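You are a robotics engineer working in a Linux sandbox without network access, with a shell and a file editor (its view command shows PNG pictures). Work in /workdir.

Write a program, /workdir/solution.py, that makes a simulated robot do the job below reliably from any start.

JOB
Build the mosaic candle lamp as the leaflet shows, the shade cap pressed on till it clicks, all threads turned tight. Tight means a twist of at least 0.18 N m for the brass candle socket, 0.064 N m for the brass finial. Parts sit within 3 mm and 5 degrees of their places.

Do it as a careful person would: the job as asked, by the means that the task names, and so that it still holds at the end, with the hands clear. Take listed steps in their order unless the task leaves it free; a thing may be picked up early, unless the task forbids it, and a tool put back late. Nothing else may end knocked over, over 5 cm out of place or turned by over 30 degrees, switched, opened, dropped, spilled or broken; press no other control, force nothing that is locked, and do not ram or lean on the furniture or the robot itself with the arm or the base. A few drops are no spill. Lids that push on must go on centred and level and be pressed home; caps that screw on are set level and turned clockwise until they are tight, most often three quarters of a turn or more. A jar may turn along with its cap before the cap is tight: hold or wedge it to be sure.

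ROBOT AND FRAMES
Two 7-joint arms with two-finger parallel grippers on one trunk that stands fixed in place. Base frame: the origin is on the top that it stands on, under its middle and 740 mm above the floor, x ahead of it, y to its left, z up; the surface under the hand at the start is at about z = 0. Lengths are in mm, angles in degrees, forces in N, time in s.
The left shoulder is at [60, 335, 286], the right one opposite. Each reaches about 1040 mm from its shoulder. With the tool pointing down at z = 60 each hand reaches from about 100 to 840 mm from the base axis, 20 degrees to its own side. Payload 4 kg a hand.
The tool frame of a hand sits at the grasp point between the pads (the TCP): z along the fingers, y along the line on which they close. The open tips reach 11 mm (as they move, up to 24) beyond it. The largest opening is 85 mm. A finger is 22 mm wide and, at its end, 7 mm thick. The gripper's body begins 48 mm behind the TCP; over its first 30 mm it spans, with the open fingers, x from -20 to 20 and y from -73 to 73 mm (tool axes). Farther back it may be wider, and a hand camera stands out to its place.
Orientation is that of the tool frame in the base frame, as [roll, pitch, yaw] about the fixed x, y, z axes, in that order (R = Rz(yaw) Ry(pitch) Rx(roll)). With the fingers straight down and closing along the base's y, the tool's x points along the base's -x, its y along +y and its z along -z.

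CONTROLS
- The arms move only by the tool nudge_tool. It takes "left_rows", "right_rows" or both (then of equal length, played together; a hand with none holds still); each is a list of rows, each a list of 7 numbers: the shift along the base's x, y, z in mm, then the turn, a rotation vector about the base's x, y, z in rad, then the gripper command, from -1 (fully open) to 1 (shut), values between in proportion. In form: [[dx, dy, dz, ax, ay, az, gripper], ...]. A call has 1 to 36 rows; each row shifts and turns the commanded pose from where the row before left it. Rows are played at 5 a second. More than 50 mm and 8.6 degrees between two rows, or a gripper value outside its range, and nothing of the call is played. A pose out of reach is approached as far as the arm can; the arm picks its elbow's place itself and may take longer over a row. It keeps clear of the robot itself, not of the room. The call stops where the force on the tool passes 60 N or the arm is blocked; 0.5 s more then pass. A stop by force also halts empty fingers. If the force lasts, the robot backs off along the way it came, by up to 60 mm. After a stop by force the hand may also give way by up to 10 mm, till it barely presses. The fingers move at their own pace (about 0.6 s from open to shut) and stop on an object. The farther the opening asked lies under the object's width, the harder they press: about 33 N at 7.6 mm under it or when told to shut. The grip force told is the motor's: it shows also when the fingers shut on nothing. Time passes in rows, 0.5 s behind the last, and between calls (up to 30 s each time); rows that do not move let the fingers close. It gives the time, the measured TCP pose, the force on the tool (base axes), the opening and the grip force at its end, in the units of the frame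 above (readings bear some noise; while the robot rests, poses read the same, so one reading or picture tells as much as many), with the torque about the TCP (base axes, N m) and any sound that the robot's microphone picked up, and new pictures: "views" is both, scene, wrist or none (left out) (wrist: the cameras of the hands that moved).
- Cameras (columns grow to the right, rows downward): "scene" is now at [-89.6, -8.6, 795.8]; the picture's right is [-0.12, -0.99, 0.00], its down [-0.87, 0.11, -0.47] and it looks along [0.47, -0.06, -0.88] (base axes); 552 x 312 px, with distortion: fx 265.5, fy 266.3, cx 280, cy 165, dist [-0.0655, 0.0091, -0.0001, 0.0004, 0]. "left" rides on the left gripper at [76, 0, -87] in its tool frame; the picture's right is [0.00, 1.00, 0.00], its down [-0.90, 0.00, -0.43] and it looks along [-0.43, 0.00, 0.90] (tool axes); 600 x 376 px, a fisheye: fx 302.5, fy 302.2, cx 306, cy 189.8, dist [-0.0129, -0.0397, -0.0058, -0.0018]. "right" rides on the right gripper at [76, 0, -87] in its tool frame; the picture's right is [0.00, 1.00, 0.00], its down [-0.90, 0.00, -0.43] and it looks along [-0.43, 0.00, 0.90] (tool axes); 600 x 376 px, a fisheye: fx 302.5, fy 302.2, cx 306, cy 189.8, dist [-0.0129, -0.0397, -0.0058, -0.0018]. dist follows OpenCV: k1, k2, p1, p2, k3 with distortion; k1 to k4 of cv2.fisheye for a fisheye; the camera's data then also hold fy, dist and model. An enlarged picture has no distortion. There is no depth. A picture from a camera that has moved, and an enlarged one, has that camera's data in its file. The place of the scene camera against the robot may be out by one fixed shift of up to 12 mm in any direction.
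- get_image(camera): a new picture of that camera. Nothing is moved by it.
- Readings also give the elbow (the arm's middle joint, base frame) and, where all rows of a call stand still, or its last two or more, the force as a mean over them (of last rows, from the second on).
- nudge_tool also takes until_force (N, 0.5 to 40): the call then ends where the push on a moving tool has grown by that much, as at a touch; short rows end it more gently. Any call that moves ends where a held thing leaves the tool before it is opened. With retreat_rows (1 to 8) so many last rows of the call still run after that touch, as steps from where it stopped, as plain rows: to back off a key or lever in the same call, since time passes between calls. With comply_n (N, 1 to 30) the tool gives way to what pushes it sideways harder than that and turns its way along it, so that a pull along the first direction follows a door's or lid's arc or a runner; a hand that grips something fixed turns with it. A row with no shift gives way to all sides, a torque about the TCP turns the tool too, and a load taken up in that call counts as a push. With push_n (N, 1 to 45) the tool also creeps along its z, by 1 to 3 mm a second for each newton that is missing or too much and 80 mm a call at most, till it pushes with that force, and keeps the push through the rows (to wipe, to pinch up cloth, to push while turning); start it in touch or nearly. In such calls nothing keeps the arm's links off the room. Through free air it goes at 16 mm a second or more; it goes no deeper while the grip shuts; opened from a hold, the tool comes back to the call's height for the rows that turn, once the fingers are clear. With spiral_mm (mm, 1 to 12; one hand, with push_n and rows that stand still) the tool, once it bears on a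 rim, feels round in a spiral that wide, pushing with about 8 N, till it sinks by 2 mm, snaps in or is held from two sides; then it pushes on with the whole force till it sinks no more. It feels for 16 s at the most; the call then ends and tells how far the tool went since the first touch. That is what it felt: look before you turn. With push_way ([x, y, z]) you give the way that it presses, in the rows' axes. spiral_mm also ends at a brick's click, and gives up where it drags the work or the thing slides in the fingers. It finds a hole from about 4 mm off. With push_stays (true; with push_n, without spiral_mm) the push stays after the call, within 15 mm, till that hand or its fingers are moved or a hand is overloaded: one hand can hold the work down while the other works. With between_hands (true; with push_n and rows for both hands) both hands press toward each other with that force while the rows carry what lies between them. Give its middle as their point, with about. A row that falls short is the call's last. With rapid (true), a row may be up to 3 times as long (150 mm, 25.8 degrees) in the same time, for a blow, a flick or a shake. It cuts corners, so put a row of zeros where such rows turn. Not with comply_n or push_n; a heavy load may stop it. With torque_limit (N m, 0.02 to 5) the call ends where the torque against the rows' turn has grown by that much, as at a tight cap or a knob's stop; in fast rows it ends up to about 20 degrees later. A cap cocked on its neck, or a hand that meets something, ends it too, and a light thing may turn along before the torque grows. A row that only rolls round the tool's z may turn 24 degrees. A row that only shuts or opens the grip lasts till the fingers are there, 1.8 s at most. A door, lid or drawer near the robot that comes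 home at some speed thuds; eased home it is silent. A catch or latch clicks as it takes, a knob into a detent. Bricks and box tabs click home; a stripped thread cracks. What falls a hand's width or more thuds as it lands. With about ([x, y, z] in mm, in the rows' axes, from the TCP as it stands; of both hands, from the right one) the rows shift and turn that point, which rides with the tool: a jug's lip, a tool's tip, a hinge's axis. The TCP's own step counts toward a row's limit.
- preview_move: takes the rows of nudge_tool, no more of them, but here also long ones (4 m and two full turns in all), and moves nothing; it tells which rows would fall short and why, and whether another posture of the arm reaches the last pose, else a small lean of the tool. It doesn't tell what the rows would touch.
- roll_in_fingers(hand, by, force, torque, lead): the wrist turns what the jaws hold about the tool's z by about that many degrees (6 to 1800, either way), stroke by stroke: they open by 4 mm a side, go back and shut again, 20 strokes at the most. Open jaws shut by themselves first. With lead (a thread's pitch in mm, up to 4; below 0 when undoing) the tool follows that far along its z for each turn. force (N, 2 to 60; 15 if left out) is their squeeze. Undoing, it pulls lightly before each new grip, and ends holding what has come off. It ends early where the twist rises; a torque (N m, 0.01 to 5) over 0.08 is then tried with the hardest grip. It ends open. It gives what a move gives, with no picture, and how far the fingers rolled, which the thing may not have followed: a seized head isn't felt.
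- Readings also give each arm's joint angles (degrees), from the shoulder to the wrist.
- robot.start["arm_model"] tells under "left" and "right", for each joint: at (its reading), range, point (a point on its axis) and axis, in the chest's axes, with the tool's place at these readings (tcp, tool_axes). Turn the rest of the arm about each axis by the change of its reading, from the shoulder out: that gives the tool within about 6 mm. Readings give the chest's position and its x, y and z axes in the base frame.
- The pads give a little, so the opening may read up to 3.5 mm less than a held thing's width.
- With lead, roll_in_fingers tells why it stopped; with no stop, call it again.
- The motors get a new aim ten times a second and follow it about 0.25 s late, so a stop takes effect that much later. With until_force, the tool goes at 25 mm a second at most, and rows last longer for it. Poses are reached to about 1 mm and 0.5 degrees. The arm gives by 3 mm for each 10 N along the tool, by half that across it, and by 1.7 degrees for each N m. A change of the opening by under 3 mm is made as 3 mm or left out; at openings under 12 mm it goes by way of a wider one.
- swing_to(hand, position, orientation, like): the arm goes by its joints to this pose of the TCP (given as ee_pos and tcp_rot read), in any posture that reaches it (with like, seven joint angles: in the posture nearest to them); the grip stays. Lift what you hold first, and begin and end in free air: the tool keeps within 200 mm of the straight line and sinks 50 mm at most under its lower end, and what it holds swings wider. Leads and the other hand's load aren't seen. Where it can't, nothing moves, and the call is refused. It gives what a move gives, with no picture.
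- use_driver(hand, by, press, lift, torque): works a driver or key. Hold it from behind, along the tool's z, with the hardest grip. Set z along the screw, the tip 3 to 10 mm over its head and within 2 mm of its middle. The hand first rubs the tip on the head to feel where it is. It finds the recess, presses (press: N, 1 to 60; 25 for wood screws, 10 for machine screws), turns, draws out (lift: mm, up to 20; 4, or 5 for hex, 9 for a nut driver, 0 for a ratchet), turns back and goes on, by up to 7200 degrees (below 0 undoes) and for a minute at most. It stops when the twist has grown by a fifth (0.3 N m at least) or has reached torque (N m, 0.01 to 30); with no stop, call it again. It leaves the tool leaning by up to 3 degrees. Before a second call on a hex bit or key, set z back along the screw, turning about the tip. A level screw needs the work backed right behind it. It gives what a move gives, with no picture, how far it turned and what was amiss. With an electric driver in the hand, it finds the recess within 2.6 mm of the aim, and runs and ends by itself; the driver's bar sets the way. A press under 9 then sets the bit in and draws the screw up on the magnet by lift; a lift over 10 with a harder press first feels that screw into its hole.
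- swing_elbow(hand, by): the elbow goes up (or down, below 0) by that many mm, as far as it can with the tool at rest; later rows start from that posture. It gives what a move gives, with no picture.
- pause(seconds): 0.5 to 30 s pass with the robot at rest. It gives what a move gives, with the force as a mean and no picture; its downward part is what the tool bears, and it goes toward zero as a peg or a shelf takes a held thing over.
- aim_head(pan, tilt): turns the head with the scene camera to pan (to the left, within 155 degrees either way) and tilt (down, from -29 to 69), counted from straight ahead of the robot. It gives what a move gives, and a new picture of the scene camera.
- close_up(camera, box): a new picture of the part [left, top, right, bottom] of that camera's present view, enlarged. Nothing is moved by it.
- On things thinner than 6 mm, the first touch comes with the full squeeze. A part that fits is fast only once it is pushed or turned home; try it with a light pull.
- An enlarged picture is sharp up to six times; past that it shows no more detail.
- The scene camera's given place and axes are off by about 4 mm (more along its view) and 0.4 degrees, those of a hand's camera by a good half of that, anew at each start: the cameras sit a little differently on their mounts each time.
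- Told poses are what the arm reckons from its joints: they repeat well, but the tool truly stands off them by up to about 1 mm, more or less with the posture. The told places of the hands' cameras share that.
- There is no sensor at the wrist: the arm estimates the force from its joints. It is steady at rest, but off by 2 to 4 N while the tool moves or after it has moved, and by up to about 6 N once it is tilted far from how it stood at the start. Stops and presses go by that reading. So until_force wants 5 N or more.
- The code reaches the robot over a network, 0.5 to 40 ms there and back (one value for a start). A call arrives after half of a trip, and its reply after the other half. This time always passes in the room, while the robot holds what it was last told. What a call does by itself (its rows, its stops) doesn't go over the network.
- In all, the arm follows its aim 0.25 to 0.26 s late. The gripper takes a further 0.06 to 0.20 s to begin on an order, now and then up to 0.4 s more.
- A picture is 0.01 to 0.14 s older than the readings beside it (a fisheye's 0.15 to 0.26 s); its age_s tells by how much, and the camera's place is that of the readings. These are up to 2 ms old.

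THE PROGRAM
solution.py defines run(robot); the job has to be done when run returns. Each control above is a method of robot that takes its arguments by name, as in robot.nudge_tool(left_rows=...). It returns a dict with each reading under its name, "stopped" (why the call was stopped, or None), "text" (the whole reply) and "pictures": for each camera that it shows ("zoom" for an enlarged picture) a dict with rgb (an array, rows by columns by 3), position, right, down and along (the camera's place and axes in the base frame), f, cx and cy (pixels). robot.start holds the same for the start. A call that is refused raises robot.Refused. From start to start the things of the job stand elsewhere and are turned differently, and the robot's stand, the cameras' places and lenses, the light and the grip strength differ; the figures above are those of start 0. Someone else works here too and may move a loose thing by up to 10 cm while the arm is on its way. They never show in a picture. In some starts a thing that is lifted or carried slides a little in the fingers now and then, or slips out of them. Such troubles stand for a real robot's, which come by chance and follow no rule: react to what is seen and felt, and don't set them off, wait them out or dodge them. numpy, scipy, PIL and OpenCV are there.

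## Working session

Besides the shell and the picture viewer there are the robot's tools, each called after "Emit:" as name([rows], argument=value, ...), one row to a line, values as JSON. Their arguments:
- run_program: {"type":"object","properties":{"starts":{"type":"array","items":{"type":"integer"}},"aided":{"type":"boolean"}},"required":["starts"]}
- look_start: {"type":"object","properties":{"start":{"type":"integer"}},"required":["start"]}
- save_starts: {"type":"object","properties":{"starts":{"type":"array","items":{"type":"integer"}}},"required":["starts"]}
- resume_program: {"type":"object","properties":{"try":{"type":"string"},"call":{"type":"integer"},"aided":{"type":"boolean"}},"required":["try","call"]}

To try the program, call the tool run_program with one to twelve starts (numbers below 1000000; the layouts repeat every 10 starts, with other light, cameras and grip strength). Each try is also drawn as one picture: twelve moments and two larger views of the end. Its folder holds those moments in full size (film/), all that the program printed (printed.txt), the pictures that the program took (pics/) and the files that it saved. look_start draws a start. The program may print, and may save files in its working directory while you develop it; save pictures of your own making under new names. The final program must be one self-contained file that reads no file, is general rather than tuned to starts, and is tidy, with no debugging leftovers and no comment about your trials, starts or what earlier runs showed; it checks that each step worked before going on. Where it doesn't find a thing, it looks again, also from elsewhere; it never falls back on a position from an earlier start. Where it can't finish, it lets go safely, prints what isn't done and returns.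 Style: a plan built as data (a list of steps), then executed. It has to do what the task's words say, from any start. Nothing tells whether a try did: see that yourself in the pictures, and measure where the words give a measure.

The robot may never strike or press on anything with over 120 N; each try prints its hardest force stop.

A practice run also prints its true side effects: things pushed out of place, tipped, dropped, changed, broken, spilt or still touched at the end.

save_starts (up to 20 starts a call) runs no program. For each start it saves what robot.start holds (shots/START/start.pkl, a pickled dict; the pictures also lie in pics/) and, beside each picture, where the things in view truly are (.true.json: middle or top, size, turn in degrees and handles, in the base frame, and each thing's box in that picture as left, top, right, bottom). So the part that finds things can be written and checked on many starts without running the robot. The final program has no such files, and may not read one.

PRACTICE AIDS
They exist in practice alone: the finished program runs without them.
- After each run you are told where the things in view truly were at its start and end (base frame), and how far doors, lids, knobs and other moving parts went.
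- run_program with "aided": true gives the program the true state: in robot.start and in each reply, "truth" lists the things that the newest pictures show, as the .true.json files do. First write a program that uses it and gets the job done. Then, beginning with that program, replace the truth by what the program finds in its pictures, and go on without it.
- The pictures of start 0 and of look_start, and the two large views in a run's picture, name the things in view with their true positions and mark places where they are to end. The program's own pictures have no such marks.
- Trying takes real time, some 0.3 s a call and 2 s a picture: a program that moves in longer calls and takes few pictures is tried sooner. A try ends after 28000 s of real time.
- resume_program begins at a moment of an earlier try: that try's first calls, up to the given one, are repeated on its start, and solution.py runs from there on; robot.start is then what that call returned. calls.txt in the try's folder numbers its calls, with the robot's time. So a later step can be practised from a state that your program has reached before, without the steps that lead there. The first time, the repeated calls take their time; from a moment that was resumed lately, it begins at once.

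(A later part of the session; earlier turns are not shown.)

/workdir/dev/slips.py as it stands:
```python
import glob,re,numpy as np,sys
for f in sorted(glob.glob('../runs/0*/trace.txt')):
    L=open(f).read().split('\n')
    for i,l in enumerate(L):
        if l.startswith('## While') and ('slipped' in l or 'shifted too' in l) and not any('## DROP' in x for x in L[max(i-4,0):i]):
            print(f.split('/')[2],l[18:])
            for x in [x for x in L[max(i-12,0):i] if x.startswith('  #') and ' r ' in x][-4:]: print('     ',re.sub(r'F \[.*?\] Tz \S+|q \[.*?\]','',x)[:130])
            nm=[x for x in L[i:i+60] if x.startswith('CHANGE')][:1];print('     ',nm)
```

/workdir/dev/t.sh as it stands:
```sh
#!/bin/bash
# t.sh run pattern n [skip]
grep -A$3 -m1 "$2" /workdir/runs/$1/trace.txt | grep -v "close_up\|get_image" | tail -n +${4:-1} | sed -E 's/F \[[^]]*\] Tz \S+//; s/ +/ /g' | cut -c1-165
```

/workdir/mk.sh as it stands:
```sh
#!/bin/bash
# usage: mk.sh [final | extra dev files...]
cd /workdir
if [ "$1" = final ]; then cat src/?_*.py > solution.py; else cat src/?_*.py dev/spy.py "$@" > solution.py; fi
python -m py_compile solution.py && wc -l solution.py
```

Emit:
run_program(starts=[2010,2011,2012,2013,2014,2015,2016,2017,2018,2019])

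```text
start 2010: the program ran to its end; ended at 833 s after 385 calls; force stops 0; side effects: none; picture: runs/038_start2010/film.png
truly, at the start (base frame, mm): brass lamp foot middle [443.0, -140.0, 68.0], turned 146.0 degrees; brass dome middle [670.0, -230.0, 12.0], turned 109.0 degrees; blue bead middle [315.0, 72.0, 9.0], turned 103.0 degrees; brass baluster middle [544.0, -317.0, 22.0], turned 120.0 degrees; red bead middle [591.0, -65.0, 9.0], turned 107.0 degrees; brass shade ring middle [252.0, -23.0, 8.0], turned 169.0 degrees; short lamp candle middle [480.0, -271.0, 19.0], turned 161.0 degrees; mosaic lamp shade middle [136.0, 51.0, 59.0], turned 145.0 degrees; brass candle socket middle [235.0, 103.0, 15.0], turned -77.0 degrees; brass shade cap middle [612.0, -389.0, 18.0], turned -74.0 degrees; brass finial middle [338.0, -93.0, 20.0], turned -16.0 degrees; leaflet middle [368.0, -370.0, 133.0], turned 132.0 degrees
truly, at the end (base frame, mm): brass lamp foot middle [443.0, -140.0, 68.0], turned 145.0 degrees; brass dome middle [443.0, -141.0, 30.0], turned 121.0 degrees; blue bead middle [443.0, -140.0, 51.0], turned 84.0 degrees; brass baluster middle [442.0, -140.0, 82.0], turned 150.0 degrees; red bead middle [443.0, -140.0, 113.0], turned 107.0 degrees; brass shade ring middle [443.0, -140.0, 129.0], turned 118.0 degrees; short lamp candle middle [443.0, -140.0, 160.0], turned -180.0 degrees; mosaic lamp shade middle [443.0, -140.0, 185.0], turned 88.0 degrees; brass candle socket middle [443.0, -140.0, 140.0], turned -110.0 degrees; brass shade cap middle [443.0, -140.0, 251.0], turned -45.0 degrees; brass finial middle [443.0, -140.0, 280.0], turned -94.0 degrees; leaflet middle [368.0, -370.0, 133.0], turned 132.0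 degrees
truly, parts that move: pide box lid flap turns from 90 (shut) to 0 (open) degrees: 0 at the start, 0 to 0 on the way, 0 at the end
The lamp is built.

start 2011: the program ran to its end; ended at 838 s after 395 calls; force stops 0; side effects: none; picture: runs/038_start2011/film.png
truly, at the start (base frame, mm): brass lamp foot middle [477.0, -158.0, 68.0], turned 119.0 degrees; brass dome middle [703.0, -190.0, 12.0], turned 125.0 degrees; blue bead middle [358.0, -13.0, 9.0], turned 99.0 degrees; brass baluster middle [689.0, -307.0, 22.0], turned 164.0 degrees; red bead middle [617.0, -142.0, 9.0], turned 116.0 degrees; brass shade ring middle [296.0, 48.0, 8.0], turned 128.0 degrees; short lamp candle middle [589.0, -222.0, 19.0], turned 121.0 degrees; mosaic lamp shade middle [145.0, -62.0, 59.0], turned 165.0 degrees; brass candle socket middle [343.0, 202.0, 15.0], turned -21.0 degrees; brass shade cap middle [647.0, -387.0, 18.0], turned -43.0 degrees; brass finial middle [336.0, -166.0, 20.0], turned -6.0 degrees; leaflet middle [421.0, -459.0, 133.0], turned 130.0 degrees
truly, at the end (base frame, mm): brass lamp foot middle [477.0, -158.0, 68.0], turned 117.0 degrees; brass dome middle [477.0, -158.0, 30.0], turned 140.0 degrees; blue bead middle [477.0, -158.0, 51.0], turned 52.0 degrees; brass baluster middle [477.0, -158.0, 82.0], turned -180.0 degrees; red bead middle [477.0, -158.0, 113.0], turned 118.0 degrees; brass shade ring middle [477.0, -157.0, 129.0], turned 90.0 degrees; short lamp candle middle [477.0, -158.0, 160.0], turned 132.0 degrees; mosaic lamp shade middle [476.0, -158.0, 185.0], turned 109.0 degrees; brass candle socket middle [477.0, -158.0, 140.0], turned -83.0 degrees; brass shade cap middle [476.0,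 -158.0, 251.0], turned -17.0 degrees; brass finial middle [476.0, -158.0, 280.0], turned -38.0 degrees; leaflet middle [421.0, -459.0, 133.0], turned 130.0 degrees
The lamp is built.

start 2012: the program ran to its end; ended at 824 s after 384 calls; force stops 0; side effects: none; picture: runs/038_start2012/film.png
truly, at the start (base frame, mm): brass lamp foot middle [338.0, -59.0, 68.0], turned 137.0 degrees; brass dome middle [480.0, -74.0, 12.0], turned 127.0 degrees; blue bead middle [223.0, 106.0, 9.0], turned 112.0 degrees; brass baluster middle [626.0, -266.0, 22.0], turned 137.0 degrees; red bead middle [561.0, -1.0, 9.0], turned 113.0 degrees; brass shade ring middle [404.0, 54.0, 8.0], turned 123.0 degrees; short lamp candle middle [393.0, -153.0, 19.0], turned 169.0 degrees; mosaic lamp shade middle [116.0, 151.0, 59.0], turned 166.0 degrees; brass candle socket middle [326.0, 237.0, 15.0], turned -76.0 degrees; brass shade cap middle [532.0, -280.0, 18.0], turned -6.0 degrees; brass finial middle [281.0, 53.0, 20.0], turned -44.0 degrees; leaflet middle [244.0, -235.0, 133.0], turned 130.0 degrees
truly, at the end (base frame, mm): brass lamp foot middle [337.0, -60.0, 68.0], turned 136.0 degrees; brass dome middle [337.0, -60.0, 30.0], turned 132.0 degrees; blue bead middle [337.0, -60.0, 51.0], turned 168.0 degrees; brass baluster middle [337.0, -60.0, 82.0], turned 167.0 degrees; red bead middle [338.0, -60.0, 113.0], turned 123.0 degrees; brass shade ring middle [338.0, -60.0, 129.0], turned 118.0 degrees; short lamp candle middle [338.0, -59.0, 160.0], turned 156.0 degrees; mosaic lamp shade middle [337.0, -60.0, 185.0], turned 128.0 degrees; brass candle socket middle [337.0, -60.0, 140.0], turned -118.0 degrees; brass shade cap middle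 [337.0, -60.0, 251.0], turned 28.0 degrees; brass finial middle [337.0, -60.0, 280.0], turned -61.0 degrees
truly, parts that move: pide box lid flap turns from 90 (shut) to 0 (open) degrees: 0 at the start, 0 to 0 on the way, 0 at the end
The lamp is built.

start 2013: the program ran to its end; ended at 814 s after 393 calls; force stops 0; side effects: none; picture: runs/038_start2013/film.png
truly, at the start (base frame, mm): brass lamp foot middle [443.0, -73.0, 68.0], turned 159.0 degrees; brass dome middle [675.0, -255.0, 12.0], turned 110.0 degrees; blue bead middle [424.0, 134.0, 9.0], turned 138.0 degrees; brass baluster middle [752.0, -234.0, 22.0], turned 119.0 degrees; red bead middle [606.0, -171.0, 9.0], turned 124.0 degrees; brass shade ring middle [311.0, 5.0, 8.0], turned 111.0 degrees; short lamp candle middle [443.0, -273.0, 19.0], turned 112.0 degrees; mosaic lamp shade middle [165.0, -98.0, 59.0], turned 112.0 degrees; brass candle socket middle [270.0, 102.0, 15.0], turned -51.0 degrees; brass shade cap middle [639.0, -329.0, 18.0], turned -51.0 degrees; brass finial middle [352.0, -176.0, 20.0], turned -26.0 degrees; leaflet middle [395.0, -476.0, 133.0], turned 145.0 degrees
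truly, at the end (base frame, mm): brass lamp foot middle [443.0, -73.0, 68.0], turned 159.0 degrees; brass dome middle [443.0, -73.0, 30.0], turned 136.0 degrees; blue bead middle [443.0, -73.0, 51.0], turned 121.0 degrees; brass baluster middle [443.0, -73.0, 82.0], turned 145.0 degrees; red bead middle [443.0, -72.0, 113.0], turned 159.0 degrees; brass shade ring middle [443.0, -72.0, 129.0], turned 91.0 degrees; short lamp candle middle [443.0, -72.0, 160.0], turned 137.0 degrees; mosaic lamp shade middle [444.0, -73.0, 185.0], turned 80.0 degrees; brass candle socket middle [443.0, -73.0, 140.0], turned -97.0 degrees; brass shade cap middle [444.0, -73.0, 251.0], turned -18.0 degrees; brass finial middle [444.0, -73.0, 280.0], turned 103.0 degrees
While trying to slide the red bead onto the rod: the red bead is not where it was.
The lamp is built.

start 2014: the program ran to its end; ended at 838 s after 385 calls; force stops 0; side effects: none; picture: runs/038_start2014/film.png
truly, at the start (base frame, mm): brass lamp foot middle [478.0, -119.0, 68.0], turned 144.0 degrees; brass dome middle [606.0, -202.0, 12.0], turned 133.0 degrees; blue bead middle [433.0, 8.0, 9.0], turned 99.0 degrees; brass baluster middle [707.0, -281.0, 22.0], turned 128.0 degrees; red bead middle [668.0, -143.0, 9.0], turned 166.0 degrees; brass shade ring middle [364.0, -34.0, 8.0], turned 161.0 degrees; short lamp candle middle [542.0, -330.0, 19.0], turned 145.0 degrees; mosaic lamp shade middle [203.0, 109.0, 59.0], turned 128.0 degrees; brass candle socket middle [367.0, 168.0, 15.0], turned -63.0 degrees; brass shade cap middle [660.0, -323.0, 18.0], turned -41.0 degrees; brass finial middle [327.0, -137.0, 20.0], turned -48.0 degrees; leaflet middle [409.0, -423.0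, 133.0], turned 132.0 degrees
truly, at the end (base frame, mm): brass lamp foot middle [477.0, -119.0, 68.0], turned 143.0 degrees; brass dome middle [478.0, -119.0, 30.0], turned 144.0 degrees; blue bead middle [477.0, -118.0, 51.0], turned 71.0 degrees; brass baluster middle [477.0, -118.0, 82.0], turned 130.0 degrees; brass shade ring middle [478.0, -118.0, 129.0], turned 143.0 degrees; short lamp candle middle [478.0, -119.0, 160.0], turned 172.0 degrees; mosaic lamp shade middle [477.0, -118.0, 185.0], turned 71.0 degrees; brass candle socket middle [477.0, -119.0, 140.0], turned -113.0 degrees; brass shade cap middle [477.0, -118.0, 251.0], turned -27.0 degrees; brass finial middle [477.0, -118.0, 280.0], turned -79.0 degrees; leaflet middle [409.0, -423.0, 133.0], turned 132.0 degrees
truly, parts that move: pide box lid flap turns from 90 (shut) to 0 (open) degrees: 0 at the start, 0 to 0 on the way, 0 at the end
The lamp is built.

start 2015: the program ran to its end; ended at 841 s after 386 calls; force stops 0; side effects: none; picture: runs/038_start2015/film.png
truly, at the start (base frame, mm): brass lamp foot middle [389.0, -84.0, 68.0], turned 165.0 degrees; brass dome middle [580.0, -160.0, 12.0], turned 161.0 degrees; blue bead middle [272.0, 152.0, 9.0], turned 116.0 degrees; brass baluster middle [599.0, -237.0, 22.0], turned 128.0 degrees; red bead middle [566.0, -52.0, 9.0], turned 132.0 degrees; brass shade ring middle [305.0, 28.0, 8.0], turned 157.0 degrees; short lamp candle middle [456.0, -175.0, 19.0], turned 140.0 degrees; mosaic lamp shade middle [103.0, 178.0, 59.0], turned 107.0 degrees; brass candle socket middle [360.0, 216.0, 15.0], turned -32.0 degrees; brass shade cap middle [545.0, -285.0, 18.0], turned -67.0 degrees; brass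 finial middle [196.0, -45.0, 20.0], turned -75.0 degrees; leaflet middle [381.0, -406.0, 133.0], turned 124.0 degrees
truly, at the end (base frame, mm): brass lamp foot middle [389.0, -84.0, 68.0], turned 164.0 degrees; brass dome middle [390.0, -84.0, 30.0], turned 154.0 degrees; blue bead middle [390.0, -84.0, 51.0], turned 80.0 degrees; brass baluster middle [389.0, -84.0, 82.0], turned 159.0 degrees; red bead middle [390.0, -84.0, 113.0], turned 139.0 degrees; brass shade ring middle [390.0, -84.0, 129.0], turned 137.0 degrees; short lamp candle middle [390.0, -84.0, 160.0], turned -175.0 degrees; mosaic lamp shade middle [390.0, -85.0, 185.0], turned 65.0 degrees; brass candle socket middle [389.0, -84.0, 140.0], turned -70.0 degrees; brass shade cap middle [390.0, -85.0, 251.0], turned -58.0 degrees; brass finial middle [390.0, -85.0, 280.0], turned -126.0 degrees; leaflet middle [381.0, -406.0, 133.0], turned 124.0 degrees
truly, parts that move: pide box lid flap turns from 90 (shut) to 0 (open) degrees: 0 at the start, 0 to 0 on the way, 0 at the end
The lamp is built.

start 2016: the program ran to its end; ended at 982 s after 509 calls; force stops 0; side effects: none; picture: runs/038_start2016/film.png
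truly, at the start (base frame, mm): brass lamp foot middle [435.0, -113.0, 68.0], turned 122.0 degrees; brass dome middle [577.0, -165.0, 12.0], turned 131.0 degrees; blue bead middle [485.0, 11.0, 9.0], turned 157.0 degrees; brass baluster middle [710.0, -290.0, 22.0], turned 109.0 degrees; red bead middle [638.0, -238.0, 9.0], turned 158.0 degrees; brass shade ring middle [366.0, 39.0, 8.0], turned 131.0 degrees; short lamp candle middle [495.0, -213.0, 19.0], turned 162.0 degrees; mosaic lamp shade middle [197.0, 91.0, 59.0], turned 128.0 degrees; brass candle socket middle [298.0, 142.0, 15.0], turned -57.0 degrees; brass shade cap middle [514.0, -312.0, 18.0], turned -64.0 degrees; brass finial middle [289.0, -75.0, 20.0], turned -57.0 degrees; leaflet middle [375.0, -425.0, 133.0], turned 127.0 degrees
truly, at the end (base frame, mm): brass lamp foot middle [435.0, -113.0, 68.0], turned 122.0 degrees; brass dome middle [435.0, -113.0, 30.0], turned 148.0 degrees; blue bead middle [436.0, -113.0, 51.0], turned 154.0 degrees; brass baluster middle [435.0, -113.0, 82.0], turned -116.0 degrees; red bead middle [436.0, -113.0, 113.0], turned 180.0 degrees; brass shade ring middle [435.0, -113.0, 129.0], turned 111.0 degrees; short lamp candle middle [435.0, -113.0, 160.0], turned -153.0 degrees; mosaic lamp shade middle [435.0, -112.0, 185.0], turned 75.0 degrees; brass candle socket middle [435.0, -113.0, 140.0], turned -72.0 degrees; brass shade cap middle [435.0, -112.0, 251.0], turned -22.0 degrees; brass finial middle [435.0, -112.0, 280.0], turned -88.0 degrees; leaflet middle [375.0, -425.0, 133.0], turned 127.0 degrees
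truly, parts that move: pide box lid flap turns from 90 (shut) to 0 (open) degrees: 0 at the start, 0 to 0 on the way, 0 at the end
While trying to slide the baluster onto the rod: the baluster slipped out of the fingers.
While trying to slide the baluster onto the rod: the baluster slipped out of the fingers.
While trying to set the cap on the shade: the shade cap slipped out of the fingers.
The lamp is built.

start 2017: the program ran to its end; ended at 818 s after 381 calls; force stops 0; side effects: none; picture: runs/038_start2017/film.png
truly, at the start (base frame, mm): brass lamp foot middle [433.0, -154.0, 68.0], turned 163.0 degrees; brass dome middle [684.0, -155.0, 12.0], turned 159.0 degrees; blue bead middle [355.0, -26.0, 9.0], turned 123.0 degrees; brass baluster middle [686.0, -263.0, 22.0], turned 162.0 degrees; red bead middle [584.0, -90.0, 9.0], turned 111.0 degrees; brass shade ring middle [311.0, 22.0, 8.0], turned 137.0 degrees; short lamp candle middle [572.0, -265.0, 19.0], turned 124.0 degrees; mosaic lamp shade middle [196.0, -50.0, 59.0], turned 104.0 degrees; brass candle socket middle [385.0, 193.0, 15.0], turned -42.0 degrees; brass shade cap middle [726.0, -330.0, 18.0], turned -79.0 degrees; brass finial middle [301.0, -246.0, 20.0], turned -57.0 degrees; leaflet middle [422.0, -479.0, 133.0], turned 130.0 degrees
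truly, at the end (base frame, mm): brass lamp foot middle [433.0, -154.0, 68.0], turned 162.0 degrees; brass dome middle [433.0, -154.0, 30.0], turned 170.0 degrees; blue bead middle [434.0, -154.0, 51.0], turned 37.0 degrees; brass baluster middle [433.0, -154.0, 82.0], turned -147.0 degrees; red bead middle [433.0, -153.0, 113.0], turned 112.0 degrees; brass shade ring middle [434.0, -154.0, 129.0], turned 106.0 degrees; short lamp candle middle [433.0, -154.0, 160.0], turned 142.0 degrees; mosaic lamp shade middle [433.0, -153.0, 185.0], turned 45.0 degrees; brass candle socket middle [433.0, -154.0, 140.0], turned -89.0 degrees; brass shade cap middle [433.0, -153.0, 251.0], turned -75.0 degrees; brass finial middle [433.0, -153.0, 280.0], turned 0.0 degrees
The lamp is built.

start 2018: the program ran to its end; ended at 829 s after 384 calls; force stops 0; side effects: none; picture: runs/038_start2018/film.png
truly, at the start (base frame, mm): brass lamp foot middle [464.0, -200.0, 68.0], turned 133.0 degrees; brass dome middle [661.0, -353.0, 12.0], turned 134.0 degrees; blue bead middle [486.0, -29.0, 9.0], turned 102.0 degrees; brass baluster middle [496.0, -361.0, 22.0], turned 124.0 degrees; red bead middle [652.0, -247.0, 9.0], turned 135.0 degrees; brass shade ring middle [377.0, -60.0, 8.0], turned 162.0 degrees; short lamp candle middle [580.0, -383.0, 19.0], turned 103.0 degrees; mosaic lamp shade middle [151.0, -74.0, 59.0], turned 138.0 degrees; brass candle socket middle [249.0, 16.0, 15.0], turned -9.0 degrees; brass shade cap middle [705.0, -433.0, 18.0], turned -24.0 degrees; brass finial middle [314.0, -160.0, 20.0], turned -9.0 degrees; leaflet middle [359.0, -492.0, 133.0], turned 140.0 degrees
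truly, at the end (base frame, mm): brass lamp foot middle [464.0, -200.0, 68.0], turned 132.0 degrees; brass dome middle [464.0, -201.0, 30.0], turned 169.0 degrees; blue bead middle [464.0, -200.0, 51.0], turned 82.0 degrees; brass baluster middle [464.0, -200.0, 82.0], turned 141.0 degrees; red bead middle [464.0, -200.0, 113.0], turned 143.0 degrees; brass shade ring middle [464.0, -200.0, 129.0], turned 138.0 degrees; short lamp candle middle [464.0, -200.0, 160.0], turned 128.0 degrees; mosaic lamp shade middle [464.0, -200.0, 185.0], turned 69.0 degrees; brass candle socket middle [464.0, -200.0, 140.0], turned -69.0 degrees; brass shade cap middle [464.0, -200.0, 251.0], turned -14.0 degrees; brass finial middle [464.0, -200.0, 280.0], turned -40.0 degrees
The lamp is built.

start 2019: the program ran to its end; ended at 887 s after 453 calls; force stops 0; side effects: none; picture: runs/038_start2019/film.png
truly, at the start (base frame, mm): brass lamp foot middle [415.0, -147.0, 68.0], turned 175.0 degrees; brass dome middle [661.0, -209.0, 12.0], turned 151.0 degrees; blue bead middle [497.0, 55.0, 9.0], turned 102.0 degrees; brass baluster middle [710.0, -287.0, 22.0], turned 153.0 degrees; red bead middle [612.0, -130.0, 9.0], turned 142.0 degrees; brass shade ring middle [304.0, 36.0, 8.0], turned 129.0 degrees; short lamp candle middle [530.0, -231.0, 19.0], turned 119.0 degrees; mosaic lamp shade middle [189.0, 74.0, 59.0], turned 128.0 degrees; brass candle socket middle [272.0, 166.0, 15.0], turned -13.0 degrees; brass shade cap middle [619.0, -316.0, 18.0], turned -53.0 degrees; brass finial middle [314.0, -227.0, 20.0], turned -66.0 degrees; leaflet middle [419.0, -483.0, 133.0], turned 126.0 degrees
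truly, at the end (base frame, mm): brass lamp foot middle [414.0, -148.0, 68.0], turned 174.0 degrees; brass dome middle [415.0, -148.0, 30.0], turned -176.0 degrees; blue bead middle [414.0, -147.0, 51.0], turned 79.0 degrees; brass baluster middle [415.0, -147.0, 82.0], turned -174.0 degrees; red bead middle [415.0, -148.0, 113.0], turned 149.0 degrees; brass shade ring middle [415.0, -147.0, 129.0], turned 159.0 degrees; short lamp candle middle [414.0, -148.0, 160.0], turned 134.0 degrees; mosaic lamp shade middle [414.0, -147.0, 185.0], turned 27.0 degrees; brass candle socket middle [414.0, -148.0, 140.0], turned -70.0 degrees; brass shade cap middle [414.0, -147.0, 251.0], turned -91.0 degrees; brass finial middle [414.0, -147.0, 280.0], turned 123.0 degrees
truly, parts that move: pide box lid flap turns from 90 (shut) to 0 (open) degrees: 0 at the start, 0 to 0 on the way, 0 at the end
While trying to slide the baluster onto the rod: the baluster slipped out of the fingers.
While trying to slide the baluster onto the rod: the baluster slipped out of the fingers.
While trying to set the cap on the shade: the shade cap slipped out of the fingers.
The lamp is built.
```

View /workdir/runs/038_start2016/film.png

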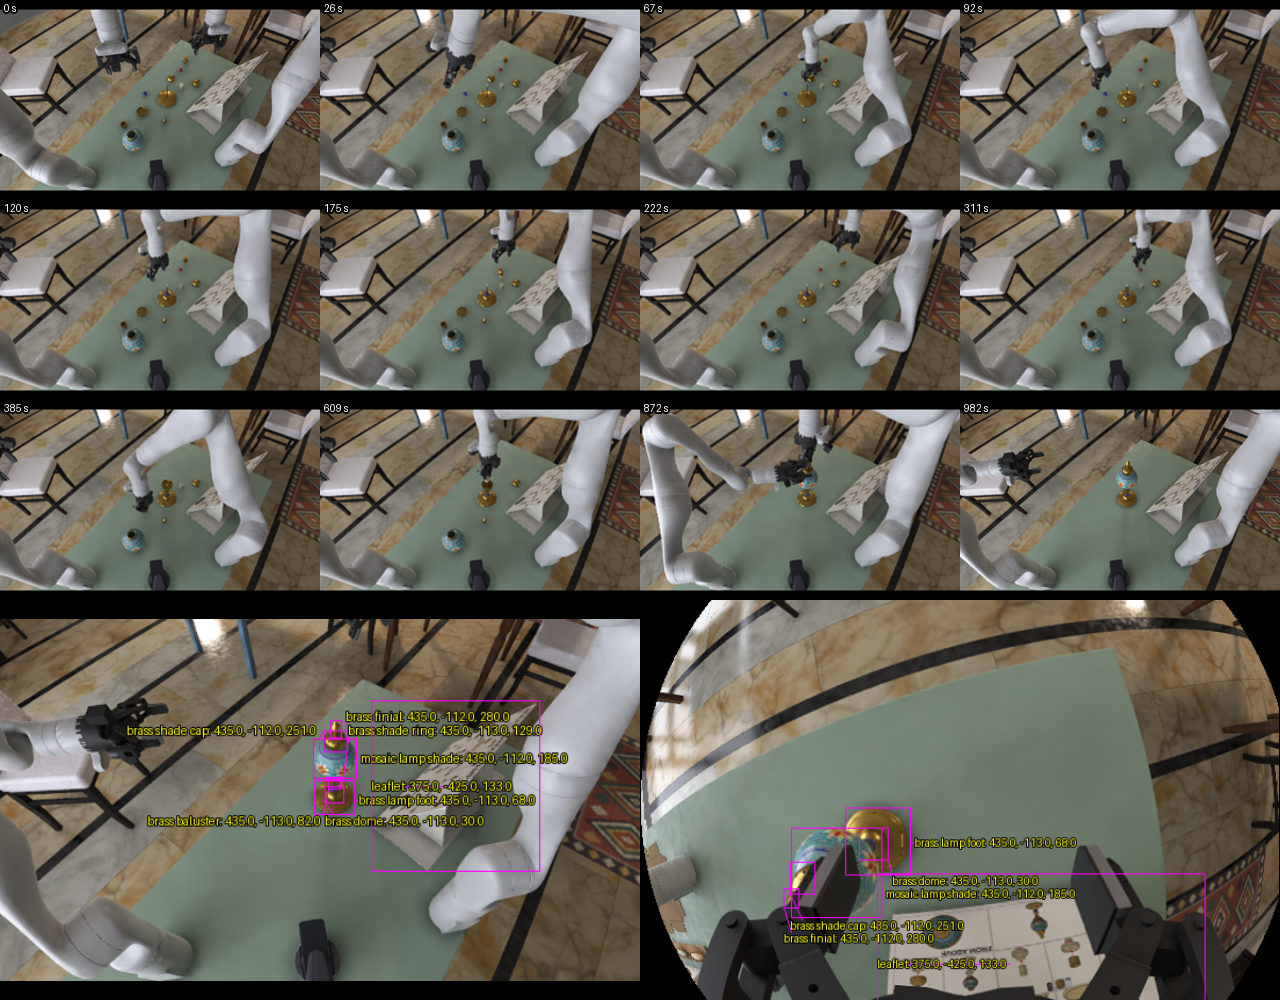

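```bash
cd /workdir && head -c 1500 runs/038_start2016/calls.txt; echo ...; for s in 2016 2019; do echo == $s; grep -n -i "held thing\|left the" runs/038_start$s/calls.txt | cut -c1-260; done; cd dev; python slips.py 2>&1 | grep -v "^ " | head -40
```

```text
1 1.0 s nudge_tool
2 2.1 s nudge_tool
3 6.4 s swing_to
4 13.3 s swing_to
5 14.3 s pause
6 14.3 s get_image
7 14.4 s close_up
8 14.7 s close_up
9 18.4 s close_up
10 21.6 s close_up
11 22.0 s close_up
12 22.3 s close_up
13 22.6 s close_up
14 22.8 s close_up
15 22.9 s close_up
16 23.0 s close_up
17 23.1 s close_up
18 26.2 s nudge_tool
19 27.2 s pause
20 27.2 s get_image
21 27.3 s close_up
22 27.4 s close_up
23 27.8 s close_up
24 28.7 s close_up
25 34.9 s nudge_tool
26 35.9 s pause
27 35.9 s get_image
28 35.9 s close_up
29 36.3 s close_up
30 39.4 s nudge_tool
31 40.4 s pause
32 40.4 s get_image
33 40.4 s close_up
34 40.8 s close_up
35 42.8 s nudge_tool
36 43.8 s pause
37 43.8 s get_image
38 43.9 s close_up
39 47.5 s nudge_tool
40 48.5 s pause
41 48.5 s close_up
42 51.9 s nudge_tool
43 52.9 s pause
44 52.9 s close_up
45 56.2 s nudge_tool
46 57.2 s pause
47 57.2 s close_up
48 60.5 s nudge_tool
49 61.5 s pause
50 61.5 s get_image
51 61.6 s close_up
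52 63.7 s nudge_tool
53 64.7 s pause
54 64.7 s close_up
55 67.1 s nudge_tool
56 68.7 s nudge_tool
57 69.7 s pause
58 69.7 s close_up
59 71.6 s nudge_tool
60 75.5 s nudge_tool
61 76.5 s pause
62 76.5 s close_up
63 76.7 s close_up
64 77.7 s nudge_tool
65 79.9 s nudge_tool
66 80.9 s pause
67 80.9 s close_up
68 84.7 s nudge_tool
69 85.6 s nudge_tool
70 86.5 s nudge_tool
71 88.4 s nudge_tool
72 89.4 s pause
73 89.4 s close_up
74 89.7 s close_up
75 91.2 s nudge_tool
76 92.2 s pause
77 92.2 s get_image
78 92.2 s close_up
79 94.1 s nudge_tool
80 ...
== 2016
== 2019
022_start0  set the cap on the shade: the shade cap slipped out of the fingers.
029_start1033  set the shade in its ring: the shade slipped out of the fingers.
030_start1036  set the shade in its ring: the shade slipped out of the fingers.
030_start1037  set the shade in its ring: the shade slipped out of the fingers.
034_start1052  slide the baluster onto the rod: the baluster slipped out of the fingers.
037_start2003  set the shade in its ring: the shade slipped out of the fingers.
037_start2003  start the finial on the cap: the finial slipped out of the fingers.
```

```bash
cd /workdir && ./mk.sh
```

```text
1724 solution.py
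```

Emit:
run_program(starts=[2016,2019], aided=true)

```text
start 2016: the program ran to its end; ended at 833 s after 408 calls; force stops 0; side effects: none; picture: runs/039_start2016/film.png
truly, at the start (base frame, mm): brass lamp foot middle [435.0, -113.0, 68.0], turned 122.0 degrees; brass dome middle [577.0, -165.0, 12.0], turned 131.0 degrees; blue bead middle [485.0, 11.0, 9.0], turned 157.0 degrees; brass baluster middle [710.0, -290.0, 22.0], turned 109.0 degrees; red bead middle [638.0, -238.0, 9.0], turned 158.0 degrees; brass shade ring middle [366.0, 39.0, 8.0], turned 131.0 degrees; short lamp candle middle [495.0, -213.0, 19.0], turned 162.0 degrees; mosaic lamp shade middle [197.0, 91.0, 59.0], turned 128.0 degrees; brass candle socket middle [298.0, 142.0, 15.0], turned -57.0 degrees; brass shade cap middle [514.0, -312.0, 18.0], turned -64.0 degrees; brass finial middle [289.0, -75.0, 20.0], turned -57.0 degrees; leaflet middle [375.0, -425.0, 133.0], turned 127.0 degrees
truly, at the end (base frame, mm): brass lamp foot middle [435.0, -113.0, 68.0], turned 122.0 degrees; brass dome middle [435.0, -113.0, 30.0], turned 157.0 degrees; blue bead middle [435.0, -113.0, 51.0], turned 155.0 degrees; brass baluster middle [435.0, -112.0, 82.0], turned 135.0 degrees; red bead middle [435.0, -113.0, 113.0], turned 179.0 degrees; brass shade ring middle [435.0, -112.0, 129.0], turned 111.0 degrees; short lamp candle middle [435.0, -113.0, 160.0], turned -153.0 degrees; mosaic lamp shade middle [436.0, -112.0, 185.0], turned 85.0 degrees; brass candle socket middle [435.0, -113.0, 140.0], turned -73.0 degrees; brass shade cap middle [436.0, -112.0, 251.0], turned -24.0 degrees; brass finial middle [436.0, -112.0, 280.0], turned -77.0 degrees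; leaflet middle [375.0, -425.0, 133.0], turned 127.0 degrees
truly, parts that move: pide box lid flap turns from 90 (shut) to 0 (open) degrees: 0 at the start, 0 to 0 on the way, 0 at the end
While trying to set the cap on the shade: the shade cap slipped out of the fingers.
The lamp is built.

start 2019: the program ran to its end; ended at 842 s after 399 calls; force stops 0; side effects: none; picture: runs/039_start2019/film.png
truly, at the start (base frame, mm): brass lamp foot middle [415.0, -147.0, 68.0], turned 175.0 degrees; brass dome middle [661.0, -209.0, 12.0], turned 151.0 degrees; blue bead middle [497.0, 55.0, 9.0], turned 102.0 degrees; brass baluster middle [710.0, -287.0, 22.0], turned 153.0 degrees; red bead middle [612.0, -130.0, 9.0], turned 142.0 degrees; brass shade ring middle [304.0, 36.0, 8.0], turned 129.0 degrees; short lamp candle middle [530.0, -231.0, 19.0], turned 119.0 degrees; mosaic lamp shade middle [189.0, 74.0, 59.0], turned 128.0 degrees; brass candle socket middle [272.0, 166.0, 15.0], turned -13.0 degrees; brass shade cap middle [619.0, -316.0, 18.0], turned -53.0 degrees; brass finial middle [314.0, -227.0, 20.0], turned -66.0 degrees; leaflet middle [419.0, -483.0, 133.0], turned 126.0 degrees
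truly, at the end (base frame, mm): brass lamp foot middle [414.0, -147.0, 68.0], turned 174.0 degrees; brass dome middle [415.0, -147.0, 30.0], turned -176.0 degrees; blue bead middle [414.0, -148.0, 51.0], turned 91.0 degrees; brass baluster middle [415.0, -147.0, 82.0], turned -173.0 degrees; red bead middle [415.0, -147.0, 113.0], turned 150.0 degrees; brass shade ring middle [415.0, -147.0, 129.0], turned 159.0 degrees; short lamp candle middle [415.0, -147.0, 160.0], turned 135.0 degrees; mosaic lamp shade middle [414.0, -147.0, 185.0], turned 24.0 degrees; brass candle socket middle [414.0, -147.0, 140.0], turned -71.0 degrees; brass shade cap middle [414.0, -147.0, 251.0], turned -87.0 degrees; brass finial middle [414.0, -147.0, 280.0], turned 120.0 degrees
truly, parts that move: pide box lid flap turns from 90 (shut) to 0 (open) degrees: 0 at the start, 0 to 0 on the way, 0 at the end
The lamp is built.
```

```bash
cd /workdir && dev/t.sh 039_start2016 "STEP set the cap" 40 | grep -v preview | head -26; ./mk.sh final; cmp solution.py final_038.py && echo same
```

```text
=== STEP set the cap on the shade after call 294
 #295 523.2 r 10 [516.8, -310.7, 133.9] [-180, 0, 18] w 85.2 0 q [11, 31, 13, 99, -9, 51, 24] el 644 travel<look_at<locate<fetch 
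 > recognise upright of 2 at [ 516.5 -310.6]: shade cap 0.78 [ 514.8 -311.3 -0. ] err [0.8 0.7 0.3] tilt 0.0/0
 > recognise fallen of 1 at [ 516.5 -310.6]: shade cap 0.78 [ 514.8 -311.3 -0. ] err [0.8 0.7 0.3] tilt 0.0/0
 #299 526.6 r 3 [514.0, -311.6, 64.6] [180, 0, 18] w 72.0 0 q [10, 38, 11, 104, -11, 40, 25] el 617 travel<take<fetch<put_on 
 > fit_near shade cap mark 0.62 [ 514.6 -311.2 -0. ] err [0.6 0.8 0.3] tilt 0.0/0
 > still_there True
 #302 530.3 r 9 [515.2, -311.1, 25.1] [-180, 0, 18] w 72.0 0 q [8, 42, 9, 105, -12, 33, 27] el 597 approach<take<fetch<put_on 
 #303 531.9 r 1 [515.2, -311.1, 25.2] [-180, 0, 18] w 52.0 44 q [8, 42, 9, 105, -12, 33, 27] el 597 grip<close_on<take<fetch<put_on 
 > fit_near shade cap mark 0.69 [ 514.1 -310.6 -0. ] err [0.1 1.4 0.3] tilt 0.0/0
 #306 534.6 r 7 [498.2, -267.1, 51.7] [180, 0, 39] w 5.6 39 q [11, 38, 5, 107, -5, 35, 36] el 616 travel<carry_to_lamp<lower_onto_lamp<put row 6 : the held thing lef
## While trying to set the cap on the shade: the shade cap slipped out of the fingers.
 #307 535.7 r 1 [498.2, -267.1, 51.6] [180, 0, 39] w 20.0 0 q [11, 38, 5, 107, -5, 35, 36] el 616 grip<empty_hands<carry 
 #308 537.3 r 5 [497.2, -267.2, 180.3] [-180, 0, 24] w 85.2 0 q [15, 25, 10, 99, -5, 56, 21] el 666 travel<search<locate<fetch 
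CHANGE brass shade cap [514.0, -312.0, 18.0] -> [494.0, -270.0, 18.0] tilt 0
 > recognise upright of 2 at [ 495.9 -268.5]: shade cap 0.76 [ 494.7 -269.5 -0. ] err [0.7 0.5 0.3] tilt 0.0/0
 #312 539.8 r 3 [495.0, -269.8, 133.1] [-180, 0, 24] w 85.2 0 q [14, 29, 9, 103, -6, 48, 22] el 653 travel<look_at<locate<fetch 
 > recognise upright of 2 at [ 494.7 -269.5]: shade cap 0.76 [ 494.5 -269.4 -0. ] err [0.5 0.6 0.3] tilt 0.0/0
 > recognise fallen of 1 at [ 494.7 -269.5]: shade cap 0.76 [ 494.5 -269.4 -0. ] err [0.5 0.6 0.3] tilt 0.0/0
 #316 543.1 r 3 [494.2, -269.0, 64.6] [180, 0, 23] w 72.0 0 q [13, 36, 8, 106, -7, 38, 22] el 624 travel<take<fetch<put_on 
 > fit_near shade cap mark 0.62 [ 493.9 -269.7 -0. ] err [-0.1 0.3 0.3] tilt 0.0/0
 > still_there True
 #319 546.8 r 9 [494.4, -269.1, 24.6] [180, 0, 24] w 72.0 0 q [13, 41, 7, 108, -8, 31, 23] el 602 approach<take<fetch<put_on 
 #320 548.2 r 1 [494.1, -268.5, 25.2] [-180, 0, 24] w 52.0 44 q [12, 41, 6, 108, -8, 31, 24] el 603 grip<close_on<take<fetch<put_on 
 > fit_near shade cap mark 0.68 [ 493.2 -268.7 0. ] err [0.2 0.3 0.3] tilt 0.0/0
 #323 555.1 r 26 [435.0, -111.9, 278.8] [180, 0, 46] w 52.0 44 q [30, 19, 0, 89, 0, 72, 15] el 684 travel<carry_to_lamp<lower_onto_lamp<put 
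1637 solution.py
same
```

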